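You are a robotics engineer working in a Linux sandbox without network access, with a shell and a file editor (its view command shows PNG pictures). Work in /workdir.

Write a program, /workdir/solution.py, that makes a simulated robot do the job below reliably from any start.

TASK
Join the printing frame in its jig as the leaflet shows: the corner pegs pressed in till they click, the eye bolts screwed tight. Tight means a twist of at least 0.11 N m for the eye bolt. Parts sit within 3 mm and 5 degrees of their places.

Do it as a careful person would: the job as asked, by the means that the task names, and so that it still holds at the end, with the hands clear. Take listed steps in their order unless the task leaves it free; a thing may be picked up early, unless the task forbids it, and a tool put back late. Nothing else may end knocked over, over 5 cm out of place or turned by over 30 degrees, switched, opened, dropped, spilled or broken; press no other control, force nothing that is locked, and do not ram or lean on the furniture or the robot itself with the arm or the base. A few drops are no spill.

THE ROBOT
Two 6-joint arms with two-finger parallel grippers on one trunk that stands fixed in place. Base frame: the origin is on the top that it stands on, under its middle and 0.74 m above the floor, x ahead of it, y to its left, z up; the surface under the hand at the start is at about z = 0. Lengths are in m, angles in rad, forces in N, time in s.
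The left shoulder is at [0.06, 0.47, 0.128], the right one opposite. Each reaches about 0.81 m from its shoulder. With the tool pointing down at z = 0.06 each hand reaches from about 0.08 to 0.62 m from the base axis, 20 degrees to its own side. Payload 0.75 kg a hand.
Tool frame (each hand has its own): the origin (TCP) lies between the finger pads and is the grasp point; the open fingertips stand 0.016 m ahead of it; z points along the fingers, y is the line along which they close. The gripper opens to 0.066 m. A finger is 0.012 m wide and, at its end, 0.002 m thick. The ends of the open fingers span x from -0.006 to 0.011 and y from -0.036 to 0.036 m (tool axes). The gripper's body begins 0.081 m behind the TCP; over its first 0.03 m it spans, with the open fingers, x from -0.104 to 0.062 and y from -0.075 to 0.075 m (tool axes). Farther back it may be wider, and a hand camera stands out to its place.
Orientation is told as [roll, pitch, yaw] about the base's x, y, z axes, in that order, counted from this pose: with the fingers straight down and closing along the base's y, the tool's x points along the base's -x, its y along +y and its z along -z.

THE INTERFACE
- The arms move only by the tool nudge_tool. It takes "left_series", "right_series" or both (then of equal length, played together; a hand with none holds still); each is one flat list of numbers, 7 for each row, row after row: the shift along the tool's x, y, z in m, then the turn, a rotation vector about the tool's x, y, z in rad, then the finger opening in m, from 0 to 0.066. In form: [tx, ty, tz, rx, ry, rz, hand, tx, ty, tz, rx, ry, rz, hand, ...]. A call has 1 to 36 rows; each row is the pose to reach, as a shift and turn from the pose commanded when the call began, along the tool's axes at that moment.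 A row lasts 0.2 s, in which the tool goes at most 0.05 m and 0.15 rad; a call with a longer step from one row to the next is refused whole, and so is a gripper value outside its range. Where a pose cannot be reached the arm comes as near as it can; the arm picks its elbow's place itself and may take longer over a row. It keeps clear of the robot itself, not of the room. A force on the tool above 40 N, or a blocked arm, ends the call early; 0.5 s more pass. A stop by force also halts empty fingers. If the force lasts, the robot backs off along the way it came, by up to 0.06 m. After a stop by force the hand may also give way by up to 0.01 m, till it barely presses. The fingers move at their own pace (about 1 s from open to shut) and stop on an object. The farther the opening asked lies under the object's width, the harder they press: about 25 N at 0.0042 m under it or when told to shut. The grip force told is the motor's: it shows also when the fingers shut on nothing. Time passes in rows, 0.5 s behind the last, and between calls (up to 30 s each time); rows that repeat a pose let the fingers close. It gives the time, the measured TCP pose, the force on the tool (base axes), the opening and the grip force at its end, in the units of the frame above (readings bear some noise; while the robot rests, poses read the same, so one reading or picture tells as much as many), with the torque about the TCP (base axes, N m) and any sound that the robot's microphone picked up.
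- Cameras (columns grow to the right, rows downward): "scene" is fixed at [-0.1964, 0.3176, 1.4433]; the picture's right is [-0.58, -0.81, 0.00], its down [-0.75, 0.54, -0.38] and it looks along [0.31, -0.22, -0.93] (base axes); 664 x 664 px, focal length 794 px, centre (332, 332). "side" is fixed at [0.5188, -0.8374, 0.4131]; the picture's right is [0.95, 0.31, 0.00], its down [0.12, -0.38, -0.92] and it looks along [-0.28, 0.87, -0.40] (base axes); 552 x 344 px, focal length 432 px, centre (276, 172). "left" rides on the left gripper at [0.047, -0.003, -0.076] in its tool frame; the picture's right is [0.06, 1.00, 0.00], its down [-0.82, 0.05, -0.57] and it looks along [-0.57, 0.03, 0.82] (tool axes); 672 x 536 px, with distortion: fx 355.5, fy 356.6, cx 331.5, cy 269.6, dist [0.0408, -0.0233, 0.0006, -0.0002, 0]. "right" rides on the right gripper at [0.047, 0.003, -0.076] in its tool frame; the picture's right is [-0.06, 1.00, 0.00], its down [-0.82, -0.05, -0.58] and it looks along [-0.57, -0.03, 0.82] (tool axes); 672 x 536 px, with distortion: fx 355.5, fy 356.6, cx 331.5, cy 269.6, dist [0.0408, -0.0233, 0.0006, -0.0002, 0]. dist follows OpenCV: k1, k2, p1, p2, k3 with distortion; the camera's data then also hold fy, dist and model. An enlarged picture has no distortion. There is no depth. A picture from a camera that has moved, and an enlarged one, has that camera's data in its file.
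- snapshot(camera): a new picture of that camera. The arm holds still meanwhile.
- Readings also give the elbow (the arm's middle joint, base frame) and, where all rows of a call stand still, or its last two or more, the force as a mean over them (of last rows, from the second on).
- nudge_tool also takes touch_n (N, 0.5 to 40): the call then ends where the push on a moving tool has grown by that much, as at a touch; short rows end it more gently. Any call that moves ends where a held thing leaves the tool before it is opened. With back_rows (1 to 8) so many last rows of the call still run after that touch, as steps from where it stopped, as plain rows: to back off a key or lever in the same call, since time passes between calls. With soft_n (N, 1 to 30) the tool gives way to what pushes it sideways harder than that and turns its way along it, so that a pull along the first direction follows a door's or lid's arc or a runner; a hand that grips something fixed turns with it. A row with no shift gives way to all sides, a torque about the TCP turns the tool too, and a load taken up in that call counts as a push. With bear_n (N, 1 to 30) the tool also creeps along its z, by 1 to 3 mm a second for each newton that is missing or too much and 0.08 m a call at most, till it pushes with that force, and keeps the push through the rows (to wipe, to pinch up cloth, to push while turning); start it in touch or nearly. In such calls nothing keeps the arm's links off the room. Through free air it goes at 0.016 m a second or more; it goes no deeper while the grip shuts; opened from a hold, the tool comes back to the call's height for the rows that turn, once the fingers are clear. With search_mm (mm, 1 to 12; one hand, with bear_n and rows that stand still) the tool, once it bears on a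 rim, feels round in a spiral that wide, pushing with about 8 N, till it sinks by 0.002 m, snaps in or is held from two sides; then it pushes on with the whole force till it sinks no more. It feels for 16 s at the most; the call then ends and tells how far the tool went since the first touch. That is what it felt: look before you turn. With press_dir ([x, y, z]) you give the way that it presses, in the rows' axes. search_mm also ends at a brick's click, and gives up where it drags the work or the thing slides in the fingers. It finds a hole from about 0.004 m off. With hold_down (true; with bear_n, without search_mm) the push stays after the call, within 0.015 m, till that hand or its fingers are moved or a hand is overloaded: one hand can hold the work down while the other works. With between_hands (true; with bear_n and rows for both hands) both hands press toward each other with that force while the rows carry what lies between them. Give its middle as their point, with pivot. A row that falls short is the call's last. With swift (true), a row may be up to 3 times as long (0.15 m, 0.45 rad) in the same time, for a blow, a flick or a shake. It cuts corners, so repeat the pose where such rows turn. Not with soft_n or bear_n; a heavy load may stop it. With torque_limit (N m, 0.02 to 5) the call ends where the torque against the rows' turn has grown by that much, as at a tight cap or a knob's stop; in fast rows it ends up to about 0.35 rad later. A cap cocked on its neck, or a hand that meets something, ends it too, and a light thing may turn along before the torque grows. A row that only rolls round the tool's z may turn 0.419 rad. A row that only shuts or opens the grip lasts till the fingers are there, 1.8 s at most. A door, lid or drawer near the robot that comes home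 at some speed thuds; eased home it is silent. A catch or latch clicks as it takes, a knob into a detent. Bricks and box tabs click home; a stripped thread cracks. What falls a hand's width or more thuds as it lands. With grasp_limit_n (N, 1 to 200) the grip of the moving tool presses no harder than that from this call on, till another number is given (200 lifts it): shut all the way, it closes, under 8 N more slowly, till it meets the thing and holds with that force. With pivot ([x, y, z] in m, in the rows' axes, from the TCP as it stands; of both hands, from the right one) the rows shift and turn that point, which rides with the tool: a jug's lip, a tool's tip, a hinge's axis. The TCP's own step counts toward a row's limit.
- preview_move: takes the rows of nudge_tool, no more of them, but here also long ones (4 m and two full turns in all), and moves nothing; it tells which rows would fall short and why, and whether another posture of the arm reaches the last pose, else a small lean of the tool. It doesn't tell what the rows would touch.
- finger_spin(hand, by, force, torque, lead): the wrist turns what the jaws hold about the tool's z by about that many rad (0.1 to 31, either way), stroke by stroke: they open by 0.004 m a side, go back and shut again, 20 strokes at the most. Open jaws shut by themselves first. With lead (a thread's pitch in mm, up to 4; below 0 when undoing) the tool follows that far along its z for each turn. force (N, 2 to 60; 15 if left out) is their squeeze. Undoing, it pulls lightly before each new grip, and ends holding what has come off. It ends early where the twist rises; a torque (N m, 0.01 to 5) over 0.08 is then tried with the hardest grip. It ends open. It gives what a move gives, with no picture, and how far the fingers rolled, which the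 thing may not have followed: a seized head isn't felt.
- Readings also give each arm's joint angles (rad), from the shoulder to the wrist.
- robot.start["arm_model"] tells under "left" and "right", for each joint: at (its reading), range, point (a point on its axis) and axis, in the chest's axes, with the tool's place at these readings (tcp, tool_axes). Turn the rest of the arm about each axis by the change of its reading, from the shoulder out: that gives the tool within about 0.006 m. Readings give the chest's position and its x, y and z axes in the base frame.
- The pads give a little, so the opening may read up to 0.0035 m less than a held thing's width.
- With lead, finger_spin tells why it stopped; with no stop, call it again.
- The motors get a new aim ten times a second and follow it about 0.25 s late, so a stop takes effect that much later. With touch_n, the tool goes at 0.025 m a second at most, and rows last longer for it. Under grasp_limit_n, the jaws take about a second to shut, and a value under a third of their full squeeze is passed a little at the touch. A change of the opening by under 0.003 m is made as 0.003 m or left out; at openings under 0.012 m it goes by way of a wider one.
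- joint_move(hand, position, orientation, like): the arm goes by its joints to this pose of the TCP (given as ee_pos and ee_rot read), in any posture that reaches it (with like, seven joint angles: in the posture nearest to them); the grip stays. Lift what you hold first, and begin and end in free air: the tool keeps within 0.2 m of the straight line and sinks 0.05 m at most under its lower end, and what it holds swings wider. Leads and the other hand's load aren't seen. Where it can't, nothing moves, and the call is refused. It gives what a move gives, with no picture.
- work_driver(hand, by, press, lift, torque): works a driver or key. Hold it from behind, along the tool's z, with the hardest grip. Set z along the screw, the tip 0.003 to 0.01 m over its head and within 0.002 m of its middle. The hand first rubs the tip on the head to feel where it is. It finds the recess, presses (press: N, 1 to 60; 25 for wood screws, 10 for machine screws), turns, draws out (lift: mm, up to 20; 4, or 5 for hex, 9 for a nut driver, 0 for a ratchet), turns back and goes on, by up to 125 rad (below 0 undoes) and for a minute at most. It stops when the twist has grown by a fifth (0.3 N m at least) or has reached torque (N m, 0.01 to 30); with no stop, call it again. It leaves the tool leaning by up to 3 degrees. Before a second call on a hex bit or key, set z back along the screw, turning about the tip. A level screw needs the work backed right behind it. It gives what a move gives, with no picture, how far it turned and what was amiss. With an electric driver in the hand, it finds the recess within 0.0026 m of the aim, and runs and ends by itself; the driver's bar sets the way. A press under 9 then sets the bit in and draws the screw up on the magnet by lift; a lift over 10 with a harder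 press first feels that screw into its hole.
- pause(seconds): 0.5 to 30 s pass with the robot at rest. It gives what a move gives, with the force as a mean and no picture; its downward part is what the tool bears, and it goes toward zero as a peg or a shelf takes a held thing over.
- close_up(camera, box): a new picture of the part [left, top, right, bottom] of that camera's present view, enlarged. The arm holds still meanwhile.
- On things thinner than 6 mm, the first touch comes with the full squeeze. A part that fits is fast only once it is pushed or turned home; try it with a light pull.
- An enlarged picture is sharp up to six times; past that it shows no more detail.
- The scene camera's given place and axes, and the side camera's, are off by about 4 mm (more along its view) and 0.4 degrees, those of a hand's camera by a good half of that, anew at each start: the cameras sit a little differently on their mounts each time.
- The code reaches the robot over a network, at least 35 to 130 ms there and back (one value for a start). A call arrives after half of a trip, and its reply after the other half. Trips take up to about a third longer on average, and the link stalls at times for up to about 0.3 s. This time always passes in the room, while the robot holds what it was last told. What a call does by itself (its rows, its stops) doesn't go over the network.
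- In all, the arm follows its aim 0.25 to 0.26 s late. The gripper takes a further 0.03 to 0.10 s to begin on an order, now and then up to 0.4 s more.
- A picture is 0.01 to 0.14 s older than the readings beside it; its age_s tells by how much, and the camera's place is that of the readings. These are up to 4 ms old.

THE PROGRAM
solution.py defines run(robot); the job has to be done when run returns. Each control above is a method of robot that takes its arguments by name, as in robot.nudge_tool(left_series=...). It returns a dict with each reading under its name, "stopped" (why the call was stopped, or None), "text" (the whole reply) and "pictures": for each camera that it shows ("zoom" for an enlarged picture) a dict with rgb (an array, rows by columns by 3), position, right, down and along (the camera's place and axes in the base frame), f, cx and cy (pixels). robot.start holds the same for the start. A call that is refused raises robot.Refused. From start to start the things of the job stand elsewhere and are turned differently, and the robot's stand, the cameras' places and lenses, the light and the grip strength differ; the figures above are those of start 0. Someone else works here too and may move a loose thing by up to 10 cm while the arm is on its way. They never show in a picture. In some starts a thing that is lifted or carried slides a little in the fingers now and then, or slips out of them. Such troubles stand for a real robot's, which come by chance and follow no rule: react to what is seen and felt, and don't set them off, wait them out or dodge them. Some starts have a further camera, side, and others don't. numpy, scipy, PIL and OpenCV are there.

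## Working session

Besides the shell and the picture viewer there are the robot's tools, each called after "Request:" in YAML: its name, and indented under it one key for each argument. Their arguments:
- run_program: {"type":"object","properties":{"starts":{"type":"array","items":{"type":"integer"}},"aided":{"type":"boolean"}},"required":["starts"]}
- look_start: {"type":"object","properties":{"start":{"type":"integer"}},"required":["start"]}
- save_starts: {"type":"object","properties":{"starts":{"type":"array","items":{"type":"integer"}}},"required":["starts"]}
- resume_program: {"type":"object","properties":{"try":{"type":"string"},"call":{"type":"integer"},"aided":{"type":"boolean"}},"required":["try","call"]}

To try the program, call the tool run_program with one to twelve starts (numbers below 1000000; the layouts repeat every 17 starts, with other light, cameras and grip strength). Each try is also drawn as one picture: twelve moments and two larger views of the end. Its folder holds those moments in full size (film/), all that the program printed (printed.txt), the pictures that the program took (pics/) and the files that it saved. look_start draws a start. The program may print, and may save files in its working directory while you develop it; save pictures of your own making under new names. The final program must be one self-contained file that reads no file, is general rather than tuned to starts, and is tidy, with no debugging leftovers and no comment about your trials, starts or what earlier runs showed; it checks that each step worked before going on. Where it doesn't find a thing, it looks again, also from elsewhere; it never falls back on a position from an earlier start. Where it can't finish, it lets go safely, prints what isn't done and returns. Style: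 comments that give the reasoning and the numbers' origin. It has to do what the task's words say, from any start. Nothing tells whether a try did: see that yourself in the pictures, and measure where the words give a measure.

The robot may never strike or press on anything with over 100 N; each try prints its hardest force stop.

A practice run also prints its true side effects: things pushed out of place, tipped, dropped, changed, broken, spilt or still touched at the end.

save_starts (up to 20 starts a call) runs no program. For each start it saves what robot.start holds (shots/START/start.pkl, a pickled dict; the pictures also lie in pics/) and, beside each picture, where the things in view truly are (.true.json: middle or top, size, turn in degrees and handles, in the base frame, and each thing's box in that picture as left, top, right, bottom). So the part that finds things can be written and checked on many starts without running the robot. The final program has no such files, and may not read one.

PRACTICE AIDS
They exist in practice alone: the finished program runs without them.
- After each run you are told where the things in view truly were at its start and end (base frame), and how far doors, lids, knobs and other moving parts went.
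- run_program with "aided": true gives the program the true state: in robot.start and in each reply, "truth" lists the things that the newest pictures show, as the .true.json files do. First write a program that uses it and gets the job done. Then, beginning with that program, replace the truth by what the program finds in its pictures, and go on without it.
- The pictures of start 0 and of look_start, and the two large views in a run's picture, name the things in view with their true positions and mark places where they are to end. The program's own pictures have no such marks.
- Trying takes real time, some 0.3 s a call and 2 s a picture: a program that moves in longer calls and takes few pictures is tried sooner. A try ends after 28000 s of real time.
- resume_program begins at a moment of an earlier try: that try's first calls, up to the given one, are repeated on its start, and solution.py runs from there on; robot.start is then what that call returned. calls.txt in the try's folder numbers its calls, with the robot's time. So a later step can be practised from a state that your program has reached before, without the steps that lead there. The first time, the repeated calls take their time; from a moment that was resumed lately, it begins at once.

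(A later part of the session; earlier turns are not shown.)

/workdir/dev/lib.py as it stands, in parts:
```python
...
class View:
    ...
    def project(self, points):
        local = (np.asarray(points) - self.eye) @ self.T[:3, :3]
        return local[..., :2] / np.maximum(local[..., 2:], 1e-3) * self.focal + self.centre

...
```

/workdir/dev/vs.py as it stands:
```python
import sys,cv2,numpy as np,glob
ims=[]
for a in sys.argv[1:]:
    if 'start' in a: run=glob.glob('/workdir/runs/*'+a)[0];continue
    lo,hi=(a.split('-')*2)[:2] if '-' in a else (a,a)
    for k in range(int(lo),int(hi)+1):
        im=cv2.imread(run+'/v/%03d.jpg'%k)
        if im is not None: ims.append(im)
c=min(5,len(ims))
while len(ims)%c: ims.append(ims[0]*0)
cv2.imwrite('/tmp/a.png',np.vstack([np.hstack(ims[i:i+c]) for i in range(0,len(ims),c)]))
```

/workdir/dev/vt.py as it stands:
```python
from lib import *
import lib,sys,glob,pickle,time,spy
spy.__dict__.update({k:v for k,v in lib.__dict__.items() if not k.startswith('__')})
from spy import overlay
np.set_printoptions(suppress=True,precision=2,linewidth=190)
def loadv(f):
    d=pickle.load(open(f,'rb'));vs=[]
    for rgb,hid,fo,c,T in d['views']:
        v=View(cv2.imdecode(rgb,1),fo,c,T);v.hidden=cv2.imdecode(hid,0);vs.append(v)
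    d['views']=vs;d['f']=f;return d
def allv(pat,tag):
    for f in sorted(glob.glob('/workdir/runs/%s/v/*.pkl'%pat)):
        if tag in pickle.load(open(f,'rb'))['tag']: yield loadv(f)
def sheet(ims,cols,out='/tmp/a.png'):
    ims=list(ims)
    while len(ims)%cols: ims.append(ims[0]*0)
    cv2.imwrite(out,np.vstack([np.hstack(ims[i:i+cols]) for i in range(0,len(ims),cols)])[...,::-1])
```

Request:
run_program:
  starts: [312,330,331,333,335,336,337,338]
  aided: true

```text
start 312: the program ran to its end; ended at 1803 s after 2201 calls; force stops 0; side effects: none; picture: runs/050_start312/film.png
truly, at the start (base frame, m): pale long bar middle [0.303, 0.221, 0.012], turned -1.0 degrees; dark long bar middle [0.262, 0.278, 0.012], turned -2.0 degrees; short bar middle [0.178, -0.192, 0.012], turned -101.0 degrees; short bar middle [0.467, -0.266, 0.012], turned -119.0 degrees; corner peg middle [0.289, -0.43, 0.008], turned -157.0 degrees; corner peg middle [0.321, -0.171, 0.008], turned 123.0 degrees; corner peg middle [0.187, -0.267, 0.008], turned 12.0 degrees; corner peg middle [0.407, -0.165, 0.008], turned -20.0 degrees; eye bolt middle [0.446, 0.389, 0.007], turned -99.0 degrees; eye bolt middle [0.359, 0.428, 0.007], turned 46.0 degrees; frame leaflet middle [0.576, 0.114, 0.133], turned -90.0 degrees; eye bolt holder middle [0.335, 0.37, 0.012], turned -90.0 degrees; peg holder middle [0.335, -0.37, 0.015], turned -90.0 degrees
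truly, at the end (base frame, m): pale long bar middle [0.259, 0.001, 0.024], turned 90.0 degrees; dark long bar middle [0.411, 0.001, 0.024], turned -90.0 degrees; short bar middle [0.335, 0.106, 0.024], turned 90.0 degrees; short bar middle [0.335, -0.105, 0.024], turned -90.0 degrees; corner peg middle [0.289, -0.43, 0.008], turned -157.0 degrees; corner peg middle [0.321, -0.171, 0.008], turned 123.0 degrees; corner peg middle [0.187, -0.267, 0.008], turned 12.0 degrees; corner peg middle [0.407, -0.165, 0.008], turned -20.0 degrees; eye bolt middle [0.446, 0.389, 0.007], turned -99.0 degrees; eye bolt middle [0.359, 0.428, 0.007], turned 46.0 degrees; peg holder middle [0.335, -0.37, 0.015], turned -90.0 degrees; eye bolt holder middle [0.336, 0.371, 0.012], turned -91.0 degrees; lid middle [0.67, -0.61, 0.081], turned -80.0 degrees; empty brown ink tub middle [0.67, -0.61, 0.041], turned -80.0 degrees; frame leaflet middle [0.576, 0.114, 0.133], turned -90.0 degrees
s 0>-1>-1 1.3 | s 0>1>1 1.3 | d 0>-1 FAIL SB a dark bar isn't where it was
s -1>-2>2 1.4 | s 1>2>-2 1.4 | d 0>1>1 1.7 | d 1>2>-2 1.6 | --- righting
d -2>-1>-1 1.6 | d -1>0>0 1.7 | s 2>-1>-1 1.4 | SB a short bar isn't where it was
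SB a short bar isn't where it was
SB a short bar isn't where it was
SB a short bar isn't where it was
SB a short bar isn't where it was
SB a short bar isn't where it was
SB a short bar isn't where it was
s 1>0>0 1.6 | s 2>1>1 1.3 | s 1>0>0 1.6 | done

start 330: the program ran to its end; ended at 1616 s after 4492 calls; force stops 0; side effects: none; picture: runs/050_start330/film.png
truly, at the start (base frame, m): pale long bar middle [0.225, 0.202, 0.012], turned 171.0 degrees; dark long bar middle [0.226, 0.29, 0.012], turned 170.0 degrees; short bar middle [0.134, -0.146, 0.012], turned 82.0 degrees; short bar middle [0.232, -0.254, 0.012], turned -65.0 degrees; corner peg middle [0.481, -0.197, 0.008], turned -38.0 degrees; corner peg middle [0.396, -0.324, 0.008], turned -56.0 degrees; corner peg middle [0.355, -0.452, 0.008], turned 134.0 degrees; corner peg middle [0.444, -0.312, 0.008], turned -167.0 degrees; eye bolt middle [0.411, 0.03, 0.019], turned 16.0 degrees; eye bolt middle [0.44, 0.434, 0.007], turned -57.0 degrees; frame leaflet middle [0.585, 0.102, 0.133], turned -84.0 degrees; peg holder middle [0.335, -0.37, 0.015], turned -90.0 degrees; eye bolt holder middle [0.335, 0.37, 0.012], turned -90.0 degrees
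truly, at the end (base frame, m): pale long bar middle [0.259, 0.0, 0.024], turned 90.0 degrees; dark long bar middle [0.411, 0.001, 0.024], turned -90.0 degrees; short bar middle [0.335, 0.105, 0.024], turned -90.0 degrees; short bar middle [0.336, -0.106, 0.024], turned 90.0 degrees; corner peg middle [0.481, -0.197, 0.008], turned -38.0 degrees; corner peg middle [0.396, -0.324, 0.008], turned -56.0 degrees; corner peg middle [0.355, -0.452, 0.008], turned 134.0 degrees; corner peg middle [0.444, -0.312, 0.008], turned -167.0 degrees; eye bolt middle [0.411, 0.189, 0.007], turned -48.0 degrees; eye bolt middle [0.44, 0.434, 0.007], turned -57.0 degrees; peg holder middle [0.335, -0.37, 0.015], turned -90.0 degrees; eye bolt holder middle [0.335, 0.369, 0.012], turned -91.0 degrees; lid middle [0.67, -0.61, 0.081], turned -80.0 degrees; empty brown ink tub middle [0.67, -0.61, 0.041], turned -80.0 degrees
s 0>-1>-1 1.4 | d 0>1>1 1.6 | s 0>1>1 1.3 | s -1>-2>2 1.3 | d 1>2>-2 1.7 | s 1>2>-2 1.7 | --- righting
d 2>1>1 1.6 | d 1>0>0 1.6 | s 2>1>1 1.2 | s 1>0>0 1.7 | s -2>-1>-1 1.3 | s -1>0>0 1.6 | done

start 331: the program ran to its end; ended at 1071 s after 776 calls; force stops 0; side effects: none; picture: runs/050_start331/film.png
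truly, at the start (base frame, m): pale long bar middle [0.319, 0.221, 0.012], turned 4.0 degrees; dark long bar middle [0.364, 0.291, 0.012], turned -1.0 degrees; short bar middle [0.127, -0.168, 0.012], turned -127.0 degrees; short bar middle [0.439, -0.258, 0.012], turned -110.0 degrees; corner peg middle [0.496, -0.138, 0.008], turned 36.0 degrees; corner peg middle [0.203, -0.346, 0.008], turned 95.0 degrees; corner peg middle [0.406, -0.381, 0.008], turned 40.0 degrees; corner peg middle [0.422, -0.466, 0.008], turned -100.0 degrees; eye bolt middle [0.334, 0.1, 0.019], turned 86.0 degrees; eye bolt middle [0.4, 0.444, 0.007], turned 32.0 degrees; peg holder middle [0.39, -0.346, 0.015], turned -89.0 degrees; frame leaflet middle [0.634, 0.058, 0.133], turned -93.0 degrees; eye bolt holder middle [0.335, 0.37, 0.012], turned -90.0 degrees
truly, at the end (base frame, m): pale long bar middle [0.259, 0.0, 0.024], turned 90.0 degrees; dark long bar middle [0.411, -0.001, 0.024], turned 90.0 degrees; short bar middle [0.335, 0.105, 0.024], turned -90.0 degrees; short bar middle [0.334, -0.105, 0.024], turned -90.0 degrees; corner peg middle [0.496, -0.138, 0.008], turned 36.0 degrees; corner peg middle [0.203, -0.346, 0.008], turned 95.0 degrees; corner peg middle [0.406, -0.381, 0.008], turned 40.0 degrees; corner peg middle [0.422, -0.466, 0.008], turned -100.0 degrees; eye bolt middle [0.334, 0.175, 0.007], turned 31.0 degrees; eye bolt middle [0.4, 0.444, 0.007], turned 32.0 degrees; eye bolt holder middle [0.335, 0.37, 0.012], turned -90.0 degrees; peg holder middle [0.39, -0.346, 0.015], turned -89.0 degrees; lid middle [0.67, -0.61, 0.081], turned -80.0 degrees; empty brown ink tub middle [0.67, -0.61, 0.041], turned -80.0 degrees
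s 0>1>1 1.4 | s 0>-1>-1 1.3 | d 0>-1>-1 1.6 | s 1>2>2 1.6 | s -1>-2>2 1.4 | d -1>-2>2 1.6 | --- righting
d 2>1>1 1.6 | d 1>0>0 1.5 | s 2>1>1 1.4 | s 1>0>0 1.7 | s 2>1>1 1.3 | s 1>0>0 1.6 | done

start 333: the program ran to its end; ended at 1847 s after 2649 calls; force stops 0; side effects: none; picture: runs/050_start333/film.png
truly, at the start (base frame, m): pale long bar middle [0.293, 0.232, 0.012], turned -2.0 degrees; dark long bar middle [0.157, 0.293, 0.012], turned -3.0 degrees; short bar middle [0.081, -0.258, 0.012], turned -165.0 degrees; short bar middle [0.52, -0.398, 0.012], turned 170.0 degrees; corner peg middle [0.292, -0.191, 0.008], turned -63.0 degrees; corner peg middle [0.25, -0.442, 0.008], turned 152.0 degrees; corner peg middle [0.443, -0.259, 0.008], turned -105.0 degrees; corner peg middle [0.36, -0.17, 0.008], turned -135.0 degrees; eye bolt middle [0.413, 0.161, 0.007], turned 97.0 degrees; eye bolt middle [0.191, 0.161, 0.007], turned 96.0 degrees; frame leaflet middle [0.581, 0.035, 0.133], turned -96.0 degrees; peg holder middle [0.285, -0.37, 0.015], turned -90.0 degrees; eye bolt holder middle [0.285, 0.37, 0.012], turned -90.0 degrees
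truly, at the end (base frame, m): pale long bar middle [0.211, 0.0, 0.024], turned 90.0 degrees; dark long bar middle [0.361, -0.001, 0.024], turned 90.0 degrees; short bar middle [0.286, 0.105, 0.024], turned 90.0 degrees; short bar middle [0.286, -0.105, 0.024], turned -90.0 degrees; corner peg middle [0.292, -0.191, 0.008], turned -63.0 degrees; corner peg middle [0.25, -0.442, 0.008], turned 152.0 degrees; corner peg middle [0.443, -0.259, 0.008], turned -105.0 degrees; corner peg middle [0.36, -0.17, 0.008], turned -135.0 degrees; eye bolt middle [0.413, 0.161, 0.007], turned 97.0 degrees; eye bolt middle [0.191, 0.161, 0.007], turned 96.0 degrees; peg holder middle [0.285, -0.37, 0.015], turned -90.0 degrees; eye bolt holder middle [0.285, 0.37, 0.012], turned -90.0 degrees; lid middle [0.62, -0.61, 0.081], turned -80.0 degrees; empty brown ink tub middle [0.62, -0.61, 0.041], turned -80.0 degrees
d 0>-1>-1 1.6 | s 0>-1>-1 1.3 | SB a short bar has slipped from the fingers
d -1>-2>-2 1.7 | s -1>-2>-2 1.4 | s -1>-2 FAIL SB a short bar isn't where it was
--- righting
d -2>-1>-1 1.6 | SB a dark bar has slipped from the fingers
s 2>1 FAIL SB the right arm finds no clear way
s 2>-2>-2 1.4 | s -2>-1 FAIL SB the right arm finds no clear way
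s 2>2>2 1.4 | s 2>1 FAIL SB a short bar has slipped from the fingers
s 2>1>1 1.2 | s 1>0>0 1.7 | s -2>-1 FAIL SB a short bar isn't where it was
s -1>0>0 1.7 | SB a short bar has slipped from the fingers
done

start 335: the program ran to its end; ended at 1206 s after 1216 calls; force stops 0; side effects: none; picture: runs/050_start335/film.png
truly, at the start (base frame, m): pale long bar middle [0.328, 0.285, 0.012], turned 167.0 degrees; dark long bar middle [0.282, 0.366, 0.012], turned -1.0 degrees; short bar middle [0.345, -0.133, 0.012], turned -92.0 degrees; short bar middle [0.356, -0.232, 0.012], turned 82.0 degrees; corner peg middle [0.132, -0.239, 0.008], turned 160.0 degrees; corner peg middle [0.373, -0.36, 0.008], turned 134.0 degrees; corner peg middle [0.201, -0.274, 0.008], turned -161.0 degrees; corner peg middle [0.439, -0.035, 0.008], turned 81.0 degrees; eye bolt middle [0.232, 0.148, 0.019], turned 128.0 degrees; eye bolt middle [0.337, 0.509, 0.007], turned -167.0 degrees; frame leaflet middle [0.581, 0.029, 0.133], turned -91.0 degrees; peg holder middle [0.285, -0.32, 0.015], turned -90.0 degrees; eye bolt holder middle [0.273, 0.464, 0.012], turned -76.0 degrees
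truly, at the end (base frame, m): pale long bar middle [0.209, 0.049, 0.024], turned 90.0 degrees; dark long bar middle [0.36, 0.049, 0.024], turned 90.0 degrees; short bar middle [0.284, 0.154, 0.024], turned 90.0 degrees; short bar middle [0.285, -0.056, 0.024], turned -90.0 degrees; corner peg middle [0.132, -0.239, 0.008], turned 160.0 degrees; corner peg middle [0.373, -0.36, 0.008], turned 134.0 degrees; corner peg middle [0.201, -0.274, 0.008], turned -161.0 degrees; corner peg middle [0.439, -0.035, 0.008], turned 81.0 degrees; eye bolt middle [0.227, 0.244, 0.007], turned 81.0 degrees; eye bolt middle [0.337, 0.509, 0.007], turned -167.0 degrees; eye bolt holder middle [0.273, 0.464, 0.012], turned -76.0 degrees; peg holder middle [0.283, -0.321, 0.015], turned -90.0 degrees; lid middle [0.62, -0.56, 0.081], turned -80.0 degrees; empty brown ink tub middle [0.62, -0.56, 0.041], turned -80.0 degrees
s 0>-1>-1 1.3 | s 0>-1>-1 1.3 | d 0>-1>-1 1.7 | s -1>-2>-2 1.4 | s -1>-2>-2 1.3 | d -1>-2>2 1.5 | --- righting
d 2>1>-1 1.6 | d 1>0>0 1.7 | s -2>-1 FAIL SB a short bar has slipped from the fingers
s 2>-1>-1 1.3 | s -1>0 FAIL SB a short bar has slipped from the fingers
s -2>-1>-1 1.3 | SB a short bar has slipped from the fingers
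done

start 336: the program ran to its end; ended at 1450 s after 1197 calls; force stops 0; side effects: none; picture: runs/050_start336/film.png
truly, at the start (base frame, m): pale long bar middle [0.184, 0.238, 0.012], turned -2.0 degrees; dark long bar middle [0.328, 0.33, 0.012], turned -6.0 degrees; short bar middle [0.385, -0.416, 0.012], turned 97.0 degrees; short bar middle [0.484, -0.225, 0.012], turned -92.0 degrees; corner peg middle [0.227, -0.243, 0.008], turned -31.0 degrees; corner peg middle [0.156, -0.327, 0.008], turned -94.0 degrees; corner peg middle [0.271, -0.267, 0.008], turned 18.0 degrees; corner peg middle [0.279, -0.196, 0.008], turned -91.0 degrees; eye bolt middle [0.38, 0.211, 0.007], turned -75.0 degrees; eye bolt middle [0.229, 0.152, 0.019], turned -111.0 degrees; frame leaflet middle [0.559, 0.04, 0.133], turned -92.0 degrees; peg holder middle [0.285, -0.32, 0.015], turned -90.0 degrees; eye bolt holder middle [0.285, 0.42, 0.012], turned -90.0 degrees
truly, at the end (base frame, m): pale long bar middle [0.21, 0.05, 0.024], turned -90.0 degrees; dark long bar middle [0.361, 0.049, 0.024], turned -90.0 degrees; short bar middle [0.286, -0.055, 0.024], turned -90.0 degrees; short bar middle [0.285, 0.155, 0.024], turned -90.0 degrees; corner peg middle [0.227, -0.243, 0.008], turned -31.0 degrees; corner peg middle [0.156, -0.327, 0.008], turned -94.0 degrees; corner peg middle [0.271, -0.267, 0.008], turned 18.0 degrees; corner peg middle [0.279, -0.196, 0.008], turned -91.0 degrees; eye bolt middle [0.38, 0.211, 0.007], turned -75.0 degrees; eye bolt middle [0.141, 0.155, 0.007], turned 31.0 degrees; eye bolt holder middle [0.285, 0.42, 0.012], turned -90.0 degrees; peg holder middle [0.285, -0.32, 0.015], turned -90.0 degrees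; lid middle [0.62, -0.56, 0.081], turned -80.0 degrees; empty brown ink tub middle [0.62, -0.56, 0.041], turned -80.0 degrees
s 0>1>1 1.3 | d 0>1>1 1.6 | s 0>-1>-1 1.4 | s 1>2>-2 1.6 | d 1>2>2 1.6 | s -1>-2 FAIL SB the right arm finds no clear way
s -1>-1>-1 1.3 | s -1>-2>2 1.6 | --- righting
d 2>1>1 1.5 | d 1>0>0 1.6 | s 2>1 FAIL SB a short bar isn't where it was
SB a short bar has slipped from the fingers
s 1>0>0 1.6 | s -2>-1>-1 1.3 | s -1>0>0 1.6 | done

start 337: the program ran to its end; ended at 1634 s after 1099 calls; force stops 0; side effects: none; picture: runs/050_start337/film.png
truly, at the start (base frame, m): pale long bar middle [0.185, 0.301, 0.012], turned -165.0 degrees; dark long bar middle [0.469, 0.374, 0.012], turned -168.0 degrees; short bar middle [0.25, -0.183, 0.012], turned 80.0 degrees; short bar middle [0.525, -0.324, 0.012], turned 5.0 degrees; corner peg middle [0.503, -0.109, 0.008], turned -56.0 degrees; corner peg middle [0.214, 0.045, 0.015], turned -168.0 degrees; corner peg middle [0.172, -0.303, 0.008], turned 110.0 degrees; corner peg middle [0.222, -0.066, 0.008], turned -37.0 degrees; eye bolt middle [0.373, 0.568, 0.007], turned -95.0 degrees; eye bolt middle [0.46, 0.476, 0.007], turned 145.0 degrees; peg holder middle [0.335, -0.27, 0.015], turned -90.0 degrees; eye bolt holder middle [0.335, 0.47, 0.012], turned -90.0 degrees; frame leaflet middle [0.631, 0.063, 0.133], turned -91.0 degrees
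truly, at the end (base frame, m): pale long bar middle [0.26, 0.101, 0.024], turned 90.0 degrees; dark long bar middle [0.41, 0.1, 0.024], turned 90.0 degrees; short bar middle [0.335, -0.006, 0.024], turned 90.0 degrees; short bar middle [0.335, 0.205, 0.024], turned -90.0 degrees; corner peg middle [0.503, -0.109, 0.008], turned -56.0 degrees; corner peg middle [0.18, 0.03, 0.008], turned -147.0 degrees; corner peg middle [0.172, -0.303, 0.008], turned 110.0 degrees; corner peg middle [0.222, -0.066, 0.008], turned -37.0 degrees; eye bolt middle [0.373, 0.568, 0.007], turned -95.0 degrees; eye bolt middle [0.46, 0.476, 0.007], turned 146.0 degrees; eye bolt holder middle [0.335, 0.47, 0.012], turned -90.0 degrees; peg holder middle [0.335, -0.27, 0.015], turned -90.0 degrees; lid middle [0.67, -0.51, 0.081], turned -80.0 degrees; empty brown ink tub middle [0.67, -0.51, 0.041], turned -80.0 degrees
s 0>1>-1 1.2 | SB a short bar has slipped from the fingers
d 0>1>1 1.6 | s 1>2 FAIL SB a short bar isn't where it was
s 0>-1>-1 1.3 | d 1>2>2 1.6 | s -1>-2>0 1.2 | SB a short bar isn't where it was
--- righting
d 2>1>1 1.7 | d 1>0>0 1.6 | s 2>1 FAIL SB a short bar isn't where it was
s -2>-1>-1 1.3 | s -1>0 FAIL SB the left arm can't reach there
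s -1>0>0 1.7 | SB a short bar isn't where it was
s -1>0>0 1.7 | done

start 338: the program ran to its end; ended at 1464 s after 2821 calls; force stops 0; side effects: none; picture: runs/050_start338/film.png
truly, at the start (base frame, m): pale long bar middle [0.526, 0.427, 0.012], turned -121.0 degrees; dark long bar middle [0.256, 0.625, 0.012], turned -14.0 degrees; short bar middle [0.376, -0.063, 0.012], turned -34.0 degrees; short bar middle [0.168, -0.327, 0.012], turned -106.0 degrees; corner peg middle [0.156, -0.127, 0.008], turned 87.0 degrees; corner peg middle [0.29, -0.248, 0.008], turned -59.0 degrees; corner peg middle [0.12, -0.06, 0.008], turned 107.0 degrees; corner peg middle [0.329, -0.318, 0.008], turned -103.0 degrees; eye bolt middle [0.115, 0.33, 0.007], turned -118.0 degrees; eye bolt middle [0.389, 0.1, 0.019], turned -35.0 degrees; peg holder middle [0.252, -0.212, 0.015], turned -78.0 degrees; eye bolt holder middle [0.285, 0.52, 0.012], turned -90.0 degrees; frame leaflet middle [0.593, 0.068, 0.133], turned -88.0 degrees
truly, at the end (base frame, m): pale long bar middle [0.21, 0.151, 0.024], turned 90.0 degrees; dark long bar middle [0.361, 0.15, 0.024], turned -90.0 degrees; short bar middle [0.286, 0.255, 0.024], turned 90.0 degrees; short bar middle [0.286, 0.045, 0.024], turned 90.0 degrees; corner peg middle [0.156, -0.127, 0.008], turned 87.0 degrees; corner peg middle [0.29, -0.248, 0.008], turned -59.0 degrees; corner peg middle [0.12, -0.06, 0.008], turned 107.0 degrees; corner peg middle [0.329, -0.318, 0.008], turned -103.0 degrees; eye bolt middle [0.115, 0.33, 0.007], turned -118.0 degrees; eye bolt middle [0.434, 0.116, 0.007], turned -163.0 degrees; eye bolt holder middle [0.285, 0.52, 0.012], turned -90.0 degrees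; lid middle [0.62, -0.46, 0.081], turned -80.0 degrees; peg holder middle [0.253, -0.219, 0.015], turned -80.0 degrees; empty brown ink tub middle [0.62, -0.46, 0.041], turned -80.0 degrees
s 0>1>1 1.3 | s 0>-1>-1 1.3 | d 0>1>1 1.6 | s 1>2>0 1.2 | s -1>-2>2 1.5 | d 1>2>2 1.6 | s -2>1 FAIL SB a short bar isn't where it was
--- righting
d 2>1 FAIL SB the left arm finds no clear way
d -2>-2>-2 1.5 | d -2>-1>1 1.6 | d -1>0>0 1.5 | s 2>1>1 1.3 | s 1>0>0 1.6 | s -2>-1>-1 1.3 | s -1>0>0 1.7 | done
```

```bash
cd /workdir; cp data/solution_v11.py solution.py; cp -r dev/parts data/parts_v12; grep -E "examine|SETBACK|thing short" runs/050_start312/log.txt | cut -c1-150 | sed -n 18,70p
```

```text
  examine dark bar [ 0.  -0.   0.   0.  -0.  -0.6] merit 1.61/1.61 nv 3  n 4 v 15
  examine dark bar [-0.2 -1.2 -0.   0.   0.  12.4] merit 1.60/1.60 nv 2  n 2 v 16
  examine dark bar [ 0.1  0.  -0.   0.   0.   0. ] merit 1.60/1.60 nv 3  n 4 v 17
  examine dark bar [ 0.9  0.1 -0.  -0.   0.   0.9] merit 1.67/1.67 nv 2  n 2 v 18
  examine dark bar [-0.   0.  -0.  -0.   0.   0.1] merit 1.64/1.64 nv 3  n 4 v 19
  examine dark bar [ 0.1  0.1 -0.   0.   0.   0.9] merit 1.56/1.56 nv 2  n 2 v 22
  examine pale bar [ 0.1 -0.1 -0.   0.  -0.   0.7] merit 1.44/1.44 nv 2  n 4 v 23
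  examine pale bar [-0.3  0.4 -0.   0.   0.   0.7] merit 1.58/1.58 nv 2  n 2 v 26
  examine short bar [ 0.1  0.1 -0.   0.  -0.   0.1] merit 1.37/0.73 nv 3  n 476 v 27
  examine short bar [ 3.8 -1.9 -0.7 31.  29.9 14.1] merit 1.37/0.96 nv 2 askew n 238 v 28
#524 SETBACK a short bar isn't where it was @ dismiss < visit < take < fetch < lay_bar < work < run < <module> < _ru
  examine short bar [0. 0. 0. 0. 0. 0.] merit 1.37/1.01 nv 2 askew n 238 v 29
    thing short bar [ 467.9 -277.    12. ] 1.43 False (array([ 471., -276.,   12.]), array([3.1, 1. , 0. ]), -105.0, 180)
    thing short bar [ 455.2 -265.9   41.5] 1.34 False (array([ 471., -276.,   12.]), array([ 15.8, -10.1, -29.5]), -105.0, 180)
  examine short bar [    2.6    -6.2   -26.1 -2847.7   763.2    83.2] merit 1.17/0.52 nv 2 askew n 238 v 30
#554 SETBACK a short bar isn't where it was @ dismiss < take < fetch < lay_bar < work < run < <module> < _run_code <
  examine short bar [0. 0. 0. 0. 0. 0.] merit 1.17/0.76 nv 2 askew n 238 v 31
    thing short bar [ 467.9 -277.    12. ] 1.43 False (array([ 471., -276.,   12.]), array([3.1, 1. , 0. ]), -105.0, 180)
    thing short bar [ 455.3 -265.9   41.3] 1.34 False (array([ 471., -276.,   12.]), array([ 15.7, -10.1, -29.3]), -105.0, 180)
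#582 SETBACK a short bar isn't where it was @ dismiss < visit < take < fetch < lay_bar < work < run < <module> < _ru
  examine short bar [0. 0. 0. 0. 0. 0.] merit 1.34/0.59 nv 1 askew n 238 v 32
    thing short bar [ 467.9 -277.    12. ] 1.43 False (array([ 471., -276.,   12.]), array([3.1, 1. , 0. ]), -105.0, 180)
    thing short bar [120.5 -53.9  15.2] 1.40 False (array([ 171., -197.,   15.]), array([  50.5, -143.1,   -0.2]), 105.0, 90)
#608 SETBACK a short bar isn't where it was @ dismiss < visit < take < fetch < lay_bar < work < run < <module> < _ru
  examine short bar [0. 0. 0. 0. 0. 0.] merit 1.40/1.33 nv 1 askew n 238 v 33
    thing short bar [ 467.9 -277.    12. ] 1.43 False (array([ 471., -276.,   12.]), array([3.1, 1. , 0. ]), -105.0, 180)
    thing short bar [106.8 -42.3  10.5] 1.30 False (array([ 171., -197.,   15.]), array([  64.2, -154.7,    4.5]), 105.0, 90)
#634 SETBACK a short bar isn't where it was @ dismiss < visit < take < fetch < lay_bar < work < run < <module> < _ru
  examine short bar [0. 0. 0. 0. 0. 0.] merit 1.30/0.75 nv 1 askew n 238 v 34
    thing short bar [ 467.9 -277.    12. ] 1.43 False (array([ 471., -276.,   12.]), array([3.1, 1. , 0. ]), -105.0, 180)
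    thing short bar [ 455.2 -265.9   41.4] 1.34 False (array([ 471., -276.,   12.]), array([ 15.8, -10.1, -29.4]), -105.0, 180)
#660 SETBACK a short bar isn't where it was @ dismiss < visit < take < fetch < lay_bar < work < run < <module> < _ru
  examine short bar [0. 0. 0. 0. 0. 0.] merit 1.34/0.62 nv 1 askew n 238 v 35
    thing short bar [ 467.9 -277.    12. ] 1.43 False (array([ 471., -276.,   12.]), array([3.1, 1. , 0. ]), -105.0, 180)
    thing short bar [114.5 -34.4  10.5] 1.21 False (array([ 171., -197.,   15.]), array([  56.5, -162.6,    4.5]), 105.0, 90)
#686 SETBACK a short bar isn't where it was @ dismiss < visit < take < fetch < lay_bar < work < run < <module> < _ru
  examine short bar [0. 0. 0. 0. 0. 0.] merit 1.21/0.69 nv 1 askew n 238 v 36
    thing short bar [ 467.9 -277.    12. ] 1.43 False (array([ 471., -276.,   12.]), array([3.1, 1. , 0. ]), -105.0, 180)
    thing short bar [120.5 -53.9  15.2] 1.40 False (array([ 171., -197.,   15.]), array([  50.5, -143.1,   -0.2]), 105.0, 90)
  examine short bar [-0.1 -0.3 -0.5 -9.8 10.2 -3.5] merit 1.42/1.12 nv 3 askew n 476 v 37
  examine short bar [ 0.1 -0.2 -0.3 -6.  -0.9 -1.2] merit 1.39/0.81 nv 3 askew n 476 v 38
  examine short bar [  5.3  -1.   -0.2 -11.8 -17.  -13.3] merit 1.65/0.80 nv 2 askew n 238 v 39
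  examine short bar [-0.5  0.2 -0.3 24.5 33.6 -0.4] merit 1.63/0.79 nv 3 askew n 476 v 40
  examine short bar [  0.1  -0.6  -1.2   0.2 -23.1   2.7] merit 1.44/1.44 nv 3  n 240 v 41
  examine short bar [-0.2  0.1 -0.   0.  -0.  -0. ] merit 1.64/1.64 nv 2  n 2 v 44
  examine short bar [ 0.  -0.  -0.   0.  -0.  -0.4] merit 1.41/0.69 nv 3  n 476 v 45
  examine short bar [ 3.6 -7.9 -0.4 16.   9.9  3.5] merit 1.31/0.72 nv 2  n 238 v 46
  examine short bar [-0.1  0.   0.   0.  -0.   0.3] merit 1.34/0.91 nv 3  n 476 v 47
  examine short bar [ 0.  -1.1 -0.   0.   0.  -6.4] merit 1.63/1.63 nv 2  n 2 v 48
  examine short bar [-0.  -0.  -0.   0.   0.  -0.2] merit 1.63/1.63 nv 3  n 4 v 49
  examine short bar [0.5 0.1 0.  0.  0.  6.1] merit 1.53/1.53 nv 2  n 2 v 55
SETBACK CRASH Traceback (most recent call last):
```

```bash
cd /workdir/dev; ./py vs.py 050_start312 28-37; cp /tmp/a.png /tmp/b.png; cat > t_tmp.py <<'E'
from vt import *
import os
fs=sorted(glob.glob('/workdir/runs/050_start312/plan*.pkl'),key=lambda f:int(f.split('plan')[1][:-4]));print(fs)
v=loadv(fs[3])['views'][0]
a=v.project(np.array([[0.0,0.1,0],[0.6,-0.45,0]])).astype(int);print(a)
cv2.imwrite('/tmp/c.png',(v.rgb*(1-.5*v.hidden[...,None]))[a[0,1]:a[1,1],a[0,0]:a[1,0],::-1])
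E
./py t_tmp.py; sed -n '/^def find_wood/,/^def /p;/^def find_holes/,/^def /p' parts/e_find.py; sed -n '/^def fit_edges/,/^class /p' parts/d_shapes.py
```

```text
['/workdir/runs/050_start312/plan1.pkl', '/workdir/runs/050_start312/plan2.pkl', '/workdir/runs/050_start312/plan3.pkl', '/workdir/runs/050_start312/plan4.pkl', '/workdir/runs/050_start312/plan5.pkl', '/workdir/runs/050_start312/plan6.pkl', '/workdir/runs/050_start312/plan7.pkl', '/workdir/runs/050_start312/plan8.pkl', '/workdir/runs/050_start312/plan9.pkl']
[[ 100 1266]
 [1100 2183]]
def find_holes(tones):
    """Pixels where the picture gets lighter outward all round a hole's rim, with wood beyond."""
    slope = cv2.Sobel(tones.light, -1, 1, 0) + 1j * cv2.Sobel(tones.light, -1, 0, 1)
    score = tones.rings(slope / (np.abs(slope) + 0.3), 0.003, 0.006, 1)
    score *= tones.rings(tones.wood.astype(np.complex64), 0.008, 0.011, 0) > 0.6
    return tones.peaks(score, 0.3, 0.016)


def find_wood(tones, floor, kinds):
def find_wood(tones, floor, kinds):
    """Bars and holders: two holes at the right distance suggest one, its edges must confirm it."""
    plan, holes, found = tones.plan, find_holes(tones), []
    for kind in kinds:
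        shape, wood = SHAPES[kind], tones.wood_of(kind)
        half, height = shape.holes[0, [0, 2]]
        top = np.outer(np.linspace(-0.8, 0.8, 30), X * half) + Z * shape.corners[:, 2].max()
        top = np.vstack([top + 0.01 * Y, top - 0.01 * Y])
        for pair in ((a, b) for i, a in enumerate(holes) for b in holes[:i]):
            a, b = plan.on_plane(pair, height)
            z = floor((a + b) / 2)
            a, b = plan.on_plane(pair, height + z)
            if abs(norm(a - b) - 2 * half) > 0.005:
                continue
            T = flat(*((a + b) / 2)[:2], z, heading(a - b))
            at = plan.project(carry(T, top)).T[::-1]
            if (ndimage.map_coordinates(wood, at, order=0).mean() < 0.8
                    or any(t.distance(carry(T, top)).min() < 0.002 for t in found)):
                continue
            # The further holes tell the dark bar from the pale one, the holder from a short bar.
            inside, beside = (ndimage.map_coordinates(
                tones.light, plan.project(carry(T, shape.holes[:, :3] + step)).T[::-1], order=0)
                for step in (0, 0.01 * X))
            if (beside - inside)[2:].min(initial=1) < 0.25:
                continue
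            T, met, _ = fit_edges(shape, T, [plan], LEVEL)
            if met > 0.63:
                found.append(Thing(kind, T, met / 0.6))
    return found


def small_spots(tones, seen):
def fit_edges(shape, start, views, slack, reaches=(0.003, 0.002, 0.0012, 0.0008, 0.0008),
              first=(0, 0, 0)):
    """Pull a shape's edges onto the pictures' edges, looking less far (reaches, m) each round.

    slack is how far the pose may be from start (one sigma): a 6 x n matrix whose columns are
    steps of the shape's middle as for nudged(), or just its diagonal. Gives the pose, the share
    of the edges in sight that were met, and the share that is in sight in the best view.
    """
    basis = np.diag(slack) if np.ndim(slack) == 1 else np.asarray(slack)
    centred, back = start @ shift(shape.middle), shift(-shape.middle)
    shifts = basis[:3]
    x = np.linalg.solve(shifts.T @ shifts + 1e-6 * np.eye(basis.shape[1]), shifts.T @ first)
    for reach in reaches:
        T = nudged(centred, basis @ x) @ back
        middle, rows, sighted, share = carry(T, shape.middle), [], 0, 0
        for view in views:
            edges = shape.edges(carry(inv(T), view.eye))
            points, scale = carry(T, edges[:, :3]), view.scale(middle)
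            found, normal, strength, seen = seek_edges(
                view, points, edges[:, 3:6] @ T[:3, :3].T, edges[:, 6:9] @ T[:3, :3].T,
                edges[:, 9], max(reach * scale, 2.0))
            pixels = view.project(points)
            pull = np.stack([((view.project(points + 1e-5 * axis) - pixels) * normal).sum(1)
                             for axis in np.eye(3)], 1) / 1e-5
            miss = ((found - pixels) * normal).sum(1)
            # An edge is good to half a pixel, and the model to a quarter of a millimetre.
            noise = np.hypot(0.5, 0.00025 * scale)
            block = np.c_[np.c_[pull, np.cross(points - middle, pull)] @ basis, miss] / noise
            weight = np.clip((strength - 0.008) / 0.02, 0, 1) * seen
            rows.append(np.c_[block, weight])
            sighted, share = sighted + seen.sum(), max(share, seen.mean())
        rows = np.vstack(rows)
        J, miss, weight = rows[:, :-2], rows[:, -2], rows[:, -1]
        step = np.zeros_like(x)
        for width in (max(1.5, reach / 0.0005), max(1.5, reach / 0.001), max(1.2, reach / 0.0015)):
            # Neighbouring edge points share their errors, so four count as one.
            w = 0.25 * weight / (1 + ((miss - J @ step) / width) ** 2) ** 2
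            step = np.linalg.solve(J.T @ (J * w[:, None]) + np.eye(len(x)), J.T @ (w * miss) - x)
        x += step
    met = (weight * (np.abs(miss - J @ step) < 1.5)).sum()
    return nudged(centred, basis @ x) @ back, met / max(sighted, 1), share


# The parts, measured in enlarged pictures. Bars, holders and the jig have their origin under
# their middle and their length along x; pegs and bolts have it at their tip and z to their head.
BOARD, STOP, BAR, LAP, WIDTH = 0.012, 0.028, 0.024, 0.012, 0.030
TOP = BOARD + BAR  # of the joined frame
SCREWS = Rims([(x, y, BOARD + 0.001, 0.0035) for x in (-0.05, 0.05) for y in (-0.04, 0.04)], False)


def long_bar(inserts):
    ends = [Block((way * 0.09, -0.015, 0), (way * 0.12, 0.015, LAP), (way * X, Y, -Y))
            for way in (1, -1)]
    return Bar([Block((-0.09, -0.015, 0), (0.09, 0.015, BAR))] + ends,
               [(x, 0, LAP, Peg.HOLE) for x in (0.105, -0.105)]
               + [(x, 0, BAR, EyeBolt.HOLE) for x in inserts])


def jig_shape():
    solids = [Block((-0.145, -0.115, 0), (0.145, 0.115, BOARD))]
    for corner in box_corners((-1, -1, 1), (1, 1, 1))[::2]:
        x, y = corner[0] * X, corner[1] * Y
        solids += [Block(corner * (0.121, 0.045, BOARD), corner * (0.133, 0.103, STOP), (x, y, -y)),
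                   Block(corner * (0.075, 0.091, BOARD), corner * (0.121, 0.103, STOP), (-x, y))]
    return Shape(solids)


SHAPES = {
    "pale bar": long_bar(()),
    "dark bar": long_bar((0.05, -0.05)),
    "short bar": Bar([Block((-0.09, -0.015, LAP), (0.09, 0.015, BAR)),
                      Block((-0.06, -0.015, 0), (0.06, 0.015, BAR), (Y,))],
                     [(x, 0, BAR, Peg.HOLE) for x in (0.075, -0.075)]),
    "peg holder": Bar([Block((-0.1, -0.02, 0), (0.1, 0.02, 0.03))],
                      [(x, 0, 0.03, 0.0058) for x in (0.075, -0.075, 0.025, -0.025)]),
    "bolt holder": Bar([Block((-0.06, -0.02, 0), (0.06, 0.02, 0.024))],
                       [(x, 0, 0.024, 0.0038) for x in (0.0325, -0.0325)]),
    "peg": Peg(),
    "bolt": EyeBolt(),
    "jig": jig_shape(),
    # Obstacles, drawn generously. The leaflet's y runs up its face; the mast leans back.
    "leaflet": Shape([Block((-0.225, 0, -0.012), (0.225, 0.345, 0.006)),
                      Block((-0.235, 0.04, 0), (0.235, 0.345, 0.018))]),
    "mast": Shape([Rod((0, 0.065), (0.1, 0.065), (0.6, 0.05))]),
    "stand": Shape([Rod((0, 0.12), (0.082, 0.12)), Rod((0, 0.085), (0.16, 0.085))]),
    "clutter": Shape([Rod((0, 0.075), (0.1, 0.075))]),
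}
[ WARN:0@1.248] global loadsave.cpp:1063 imwrite_ Unsupported depth image for selected encoder is fallbacked to CV_8U.
```

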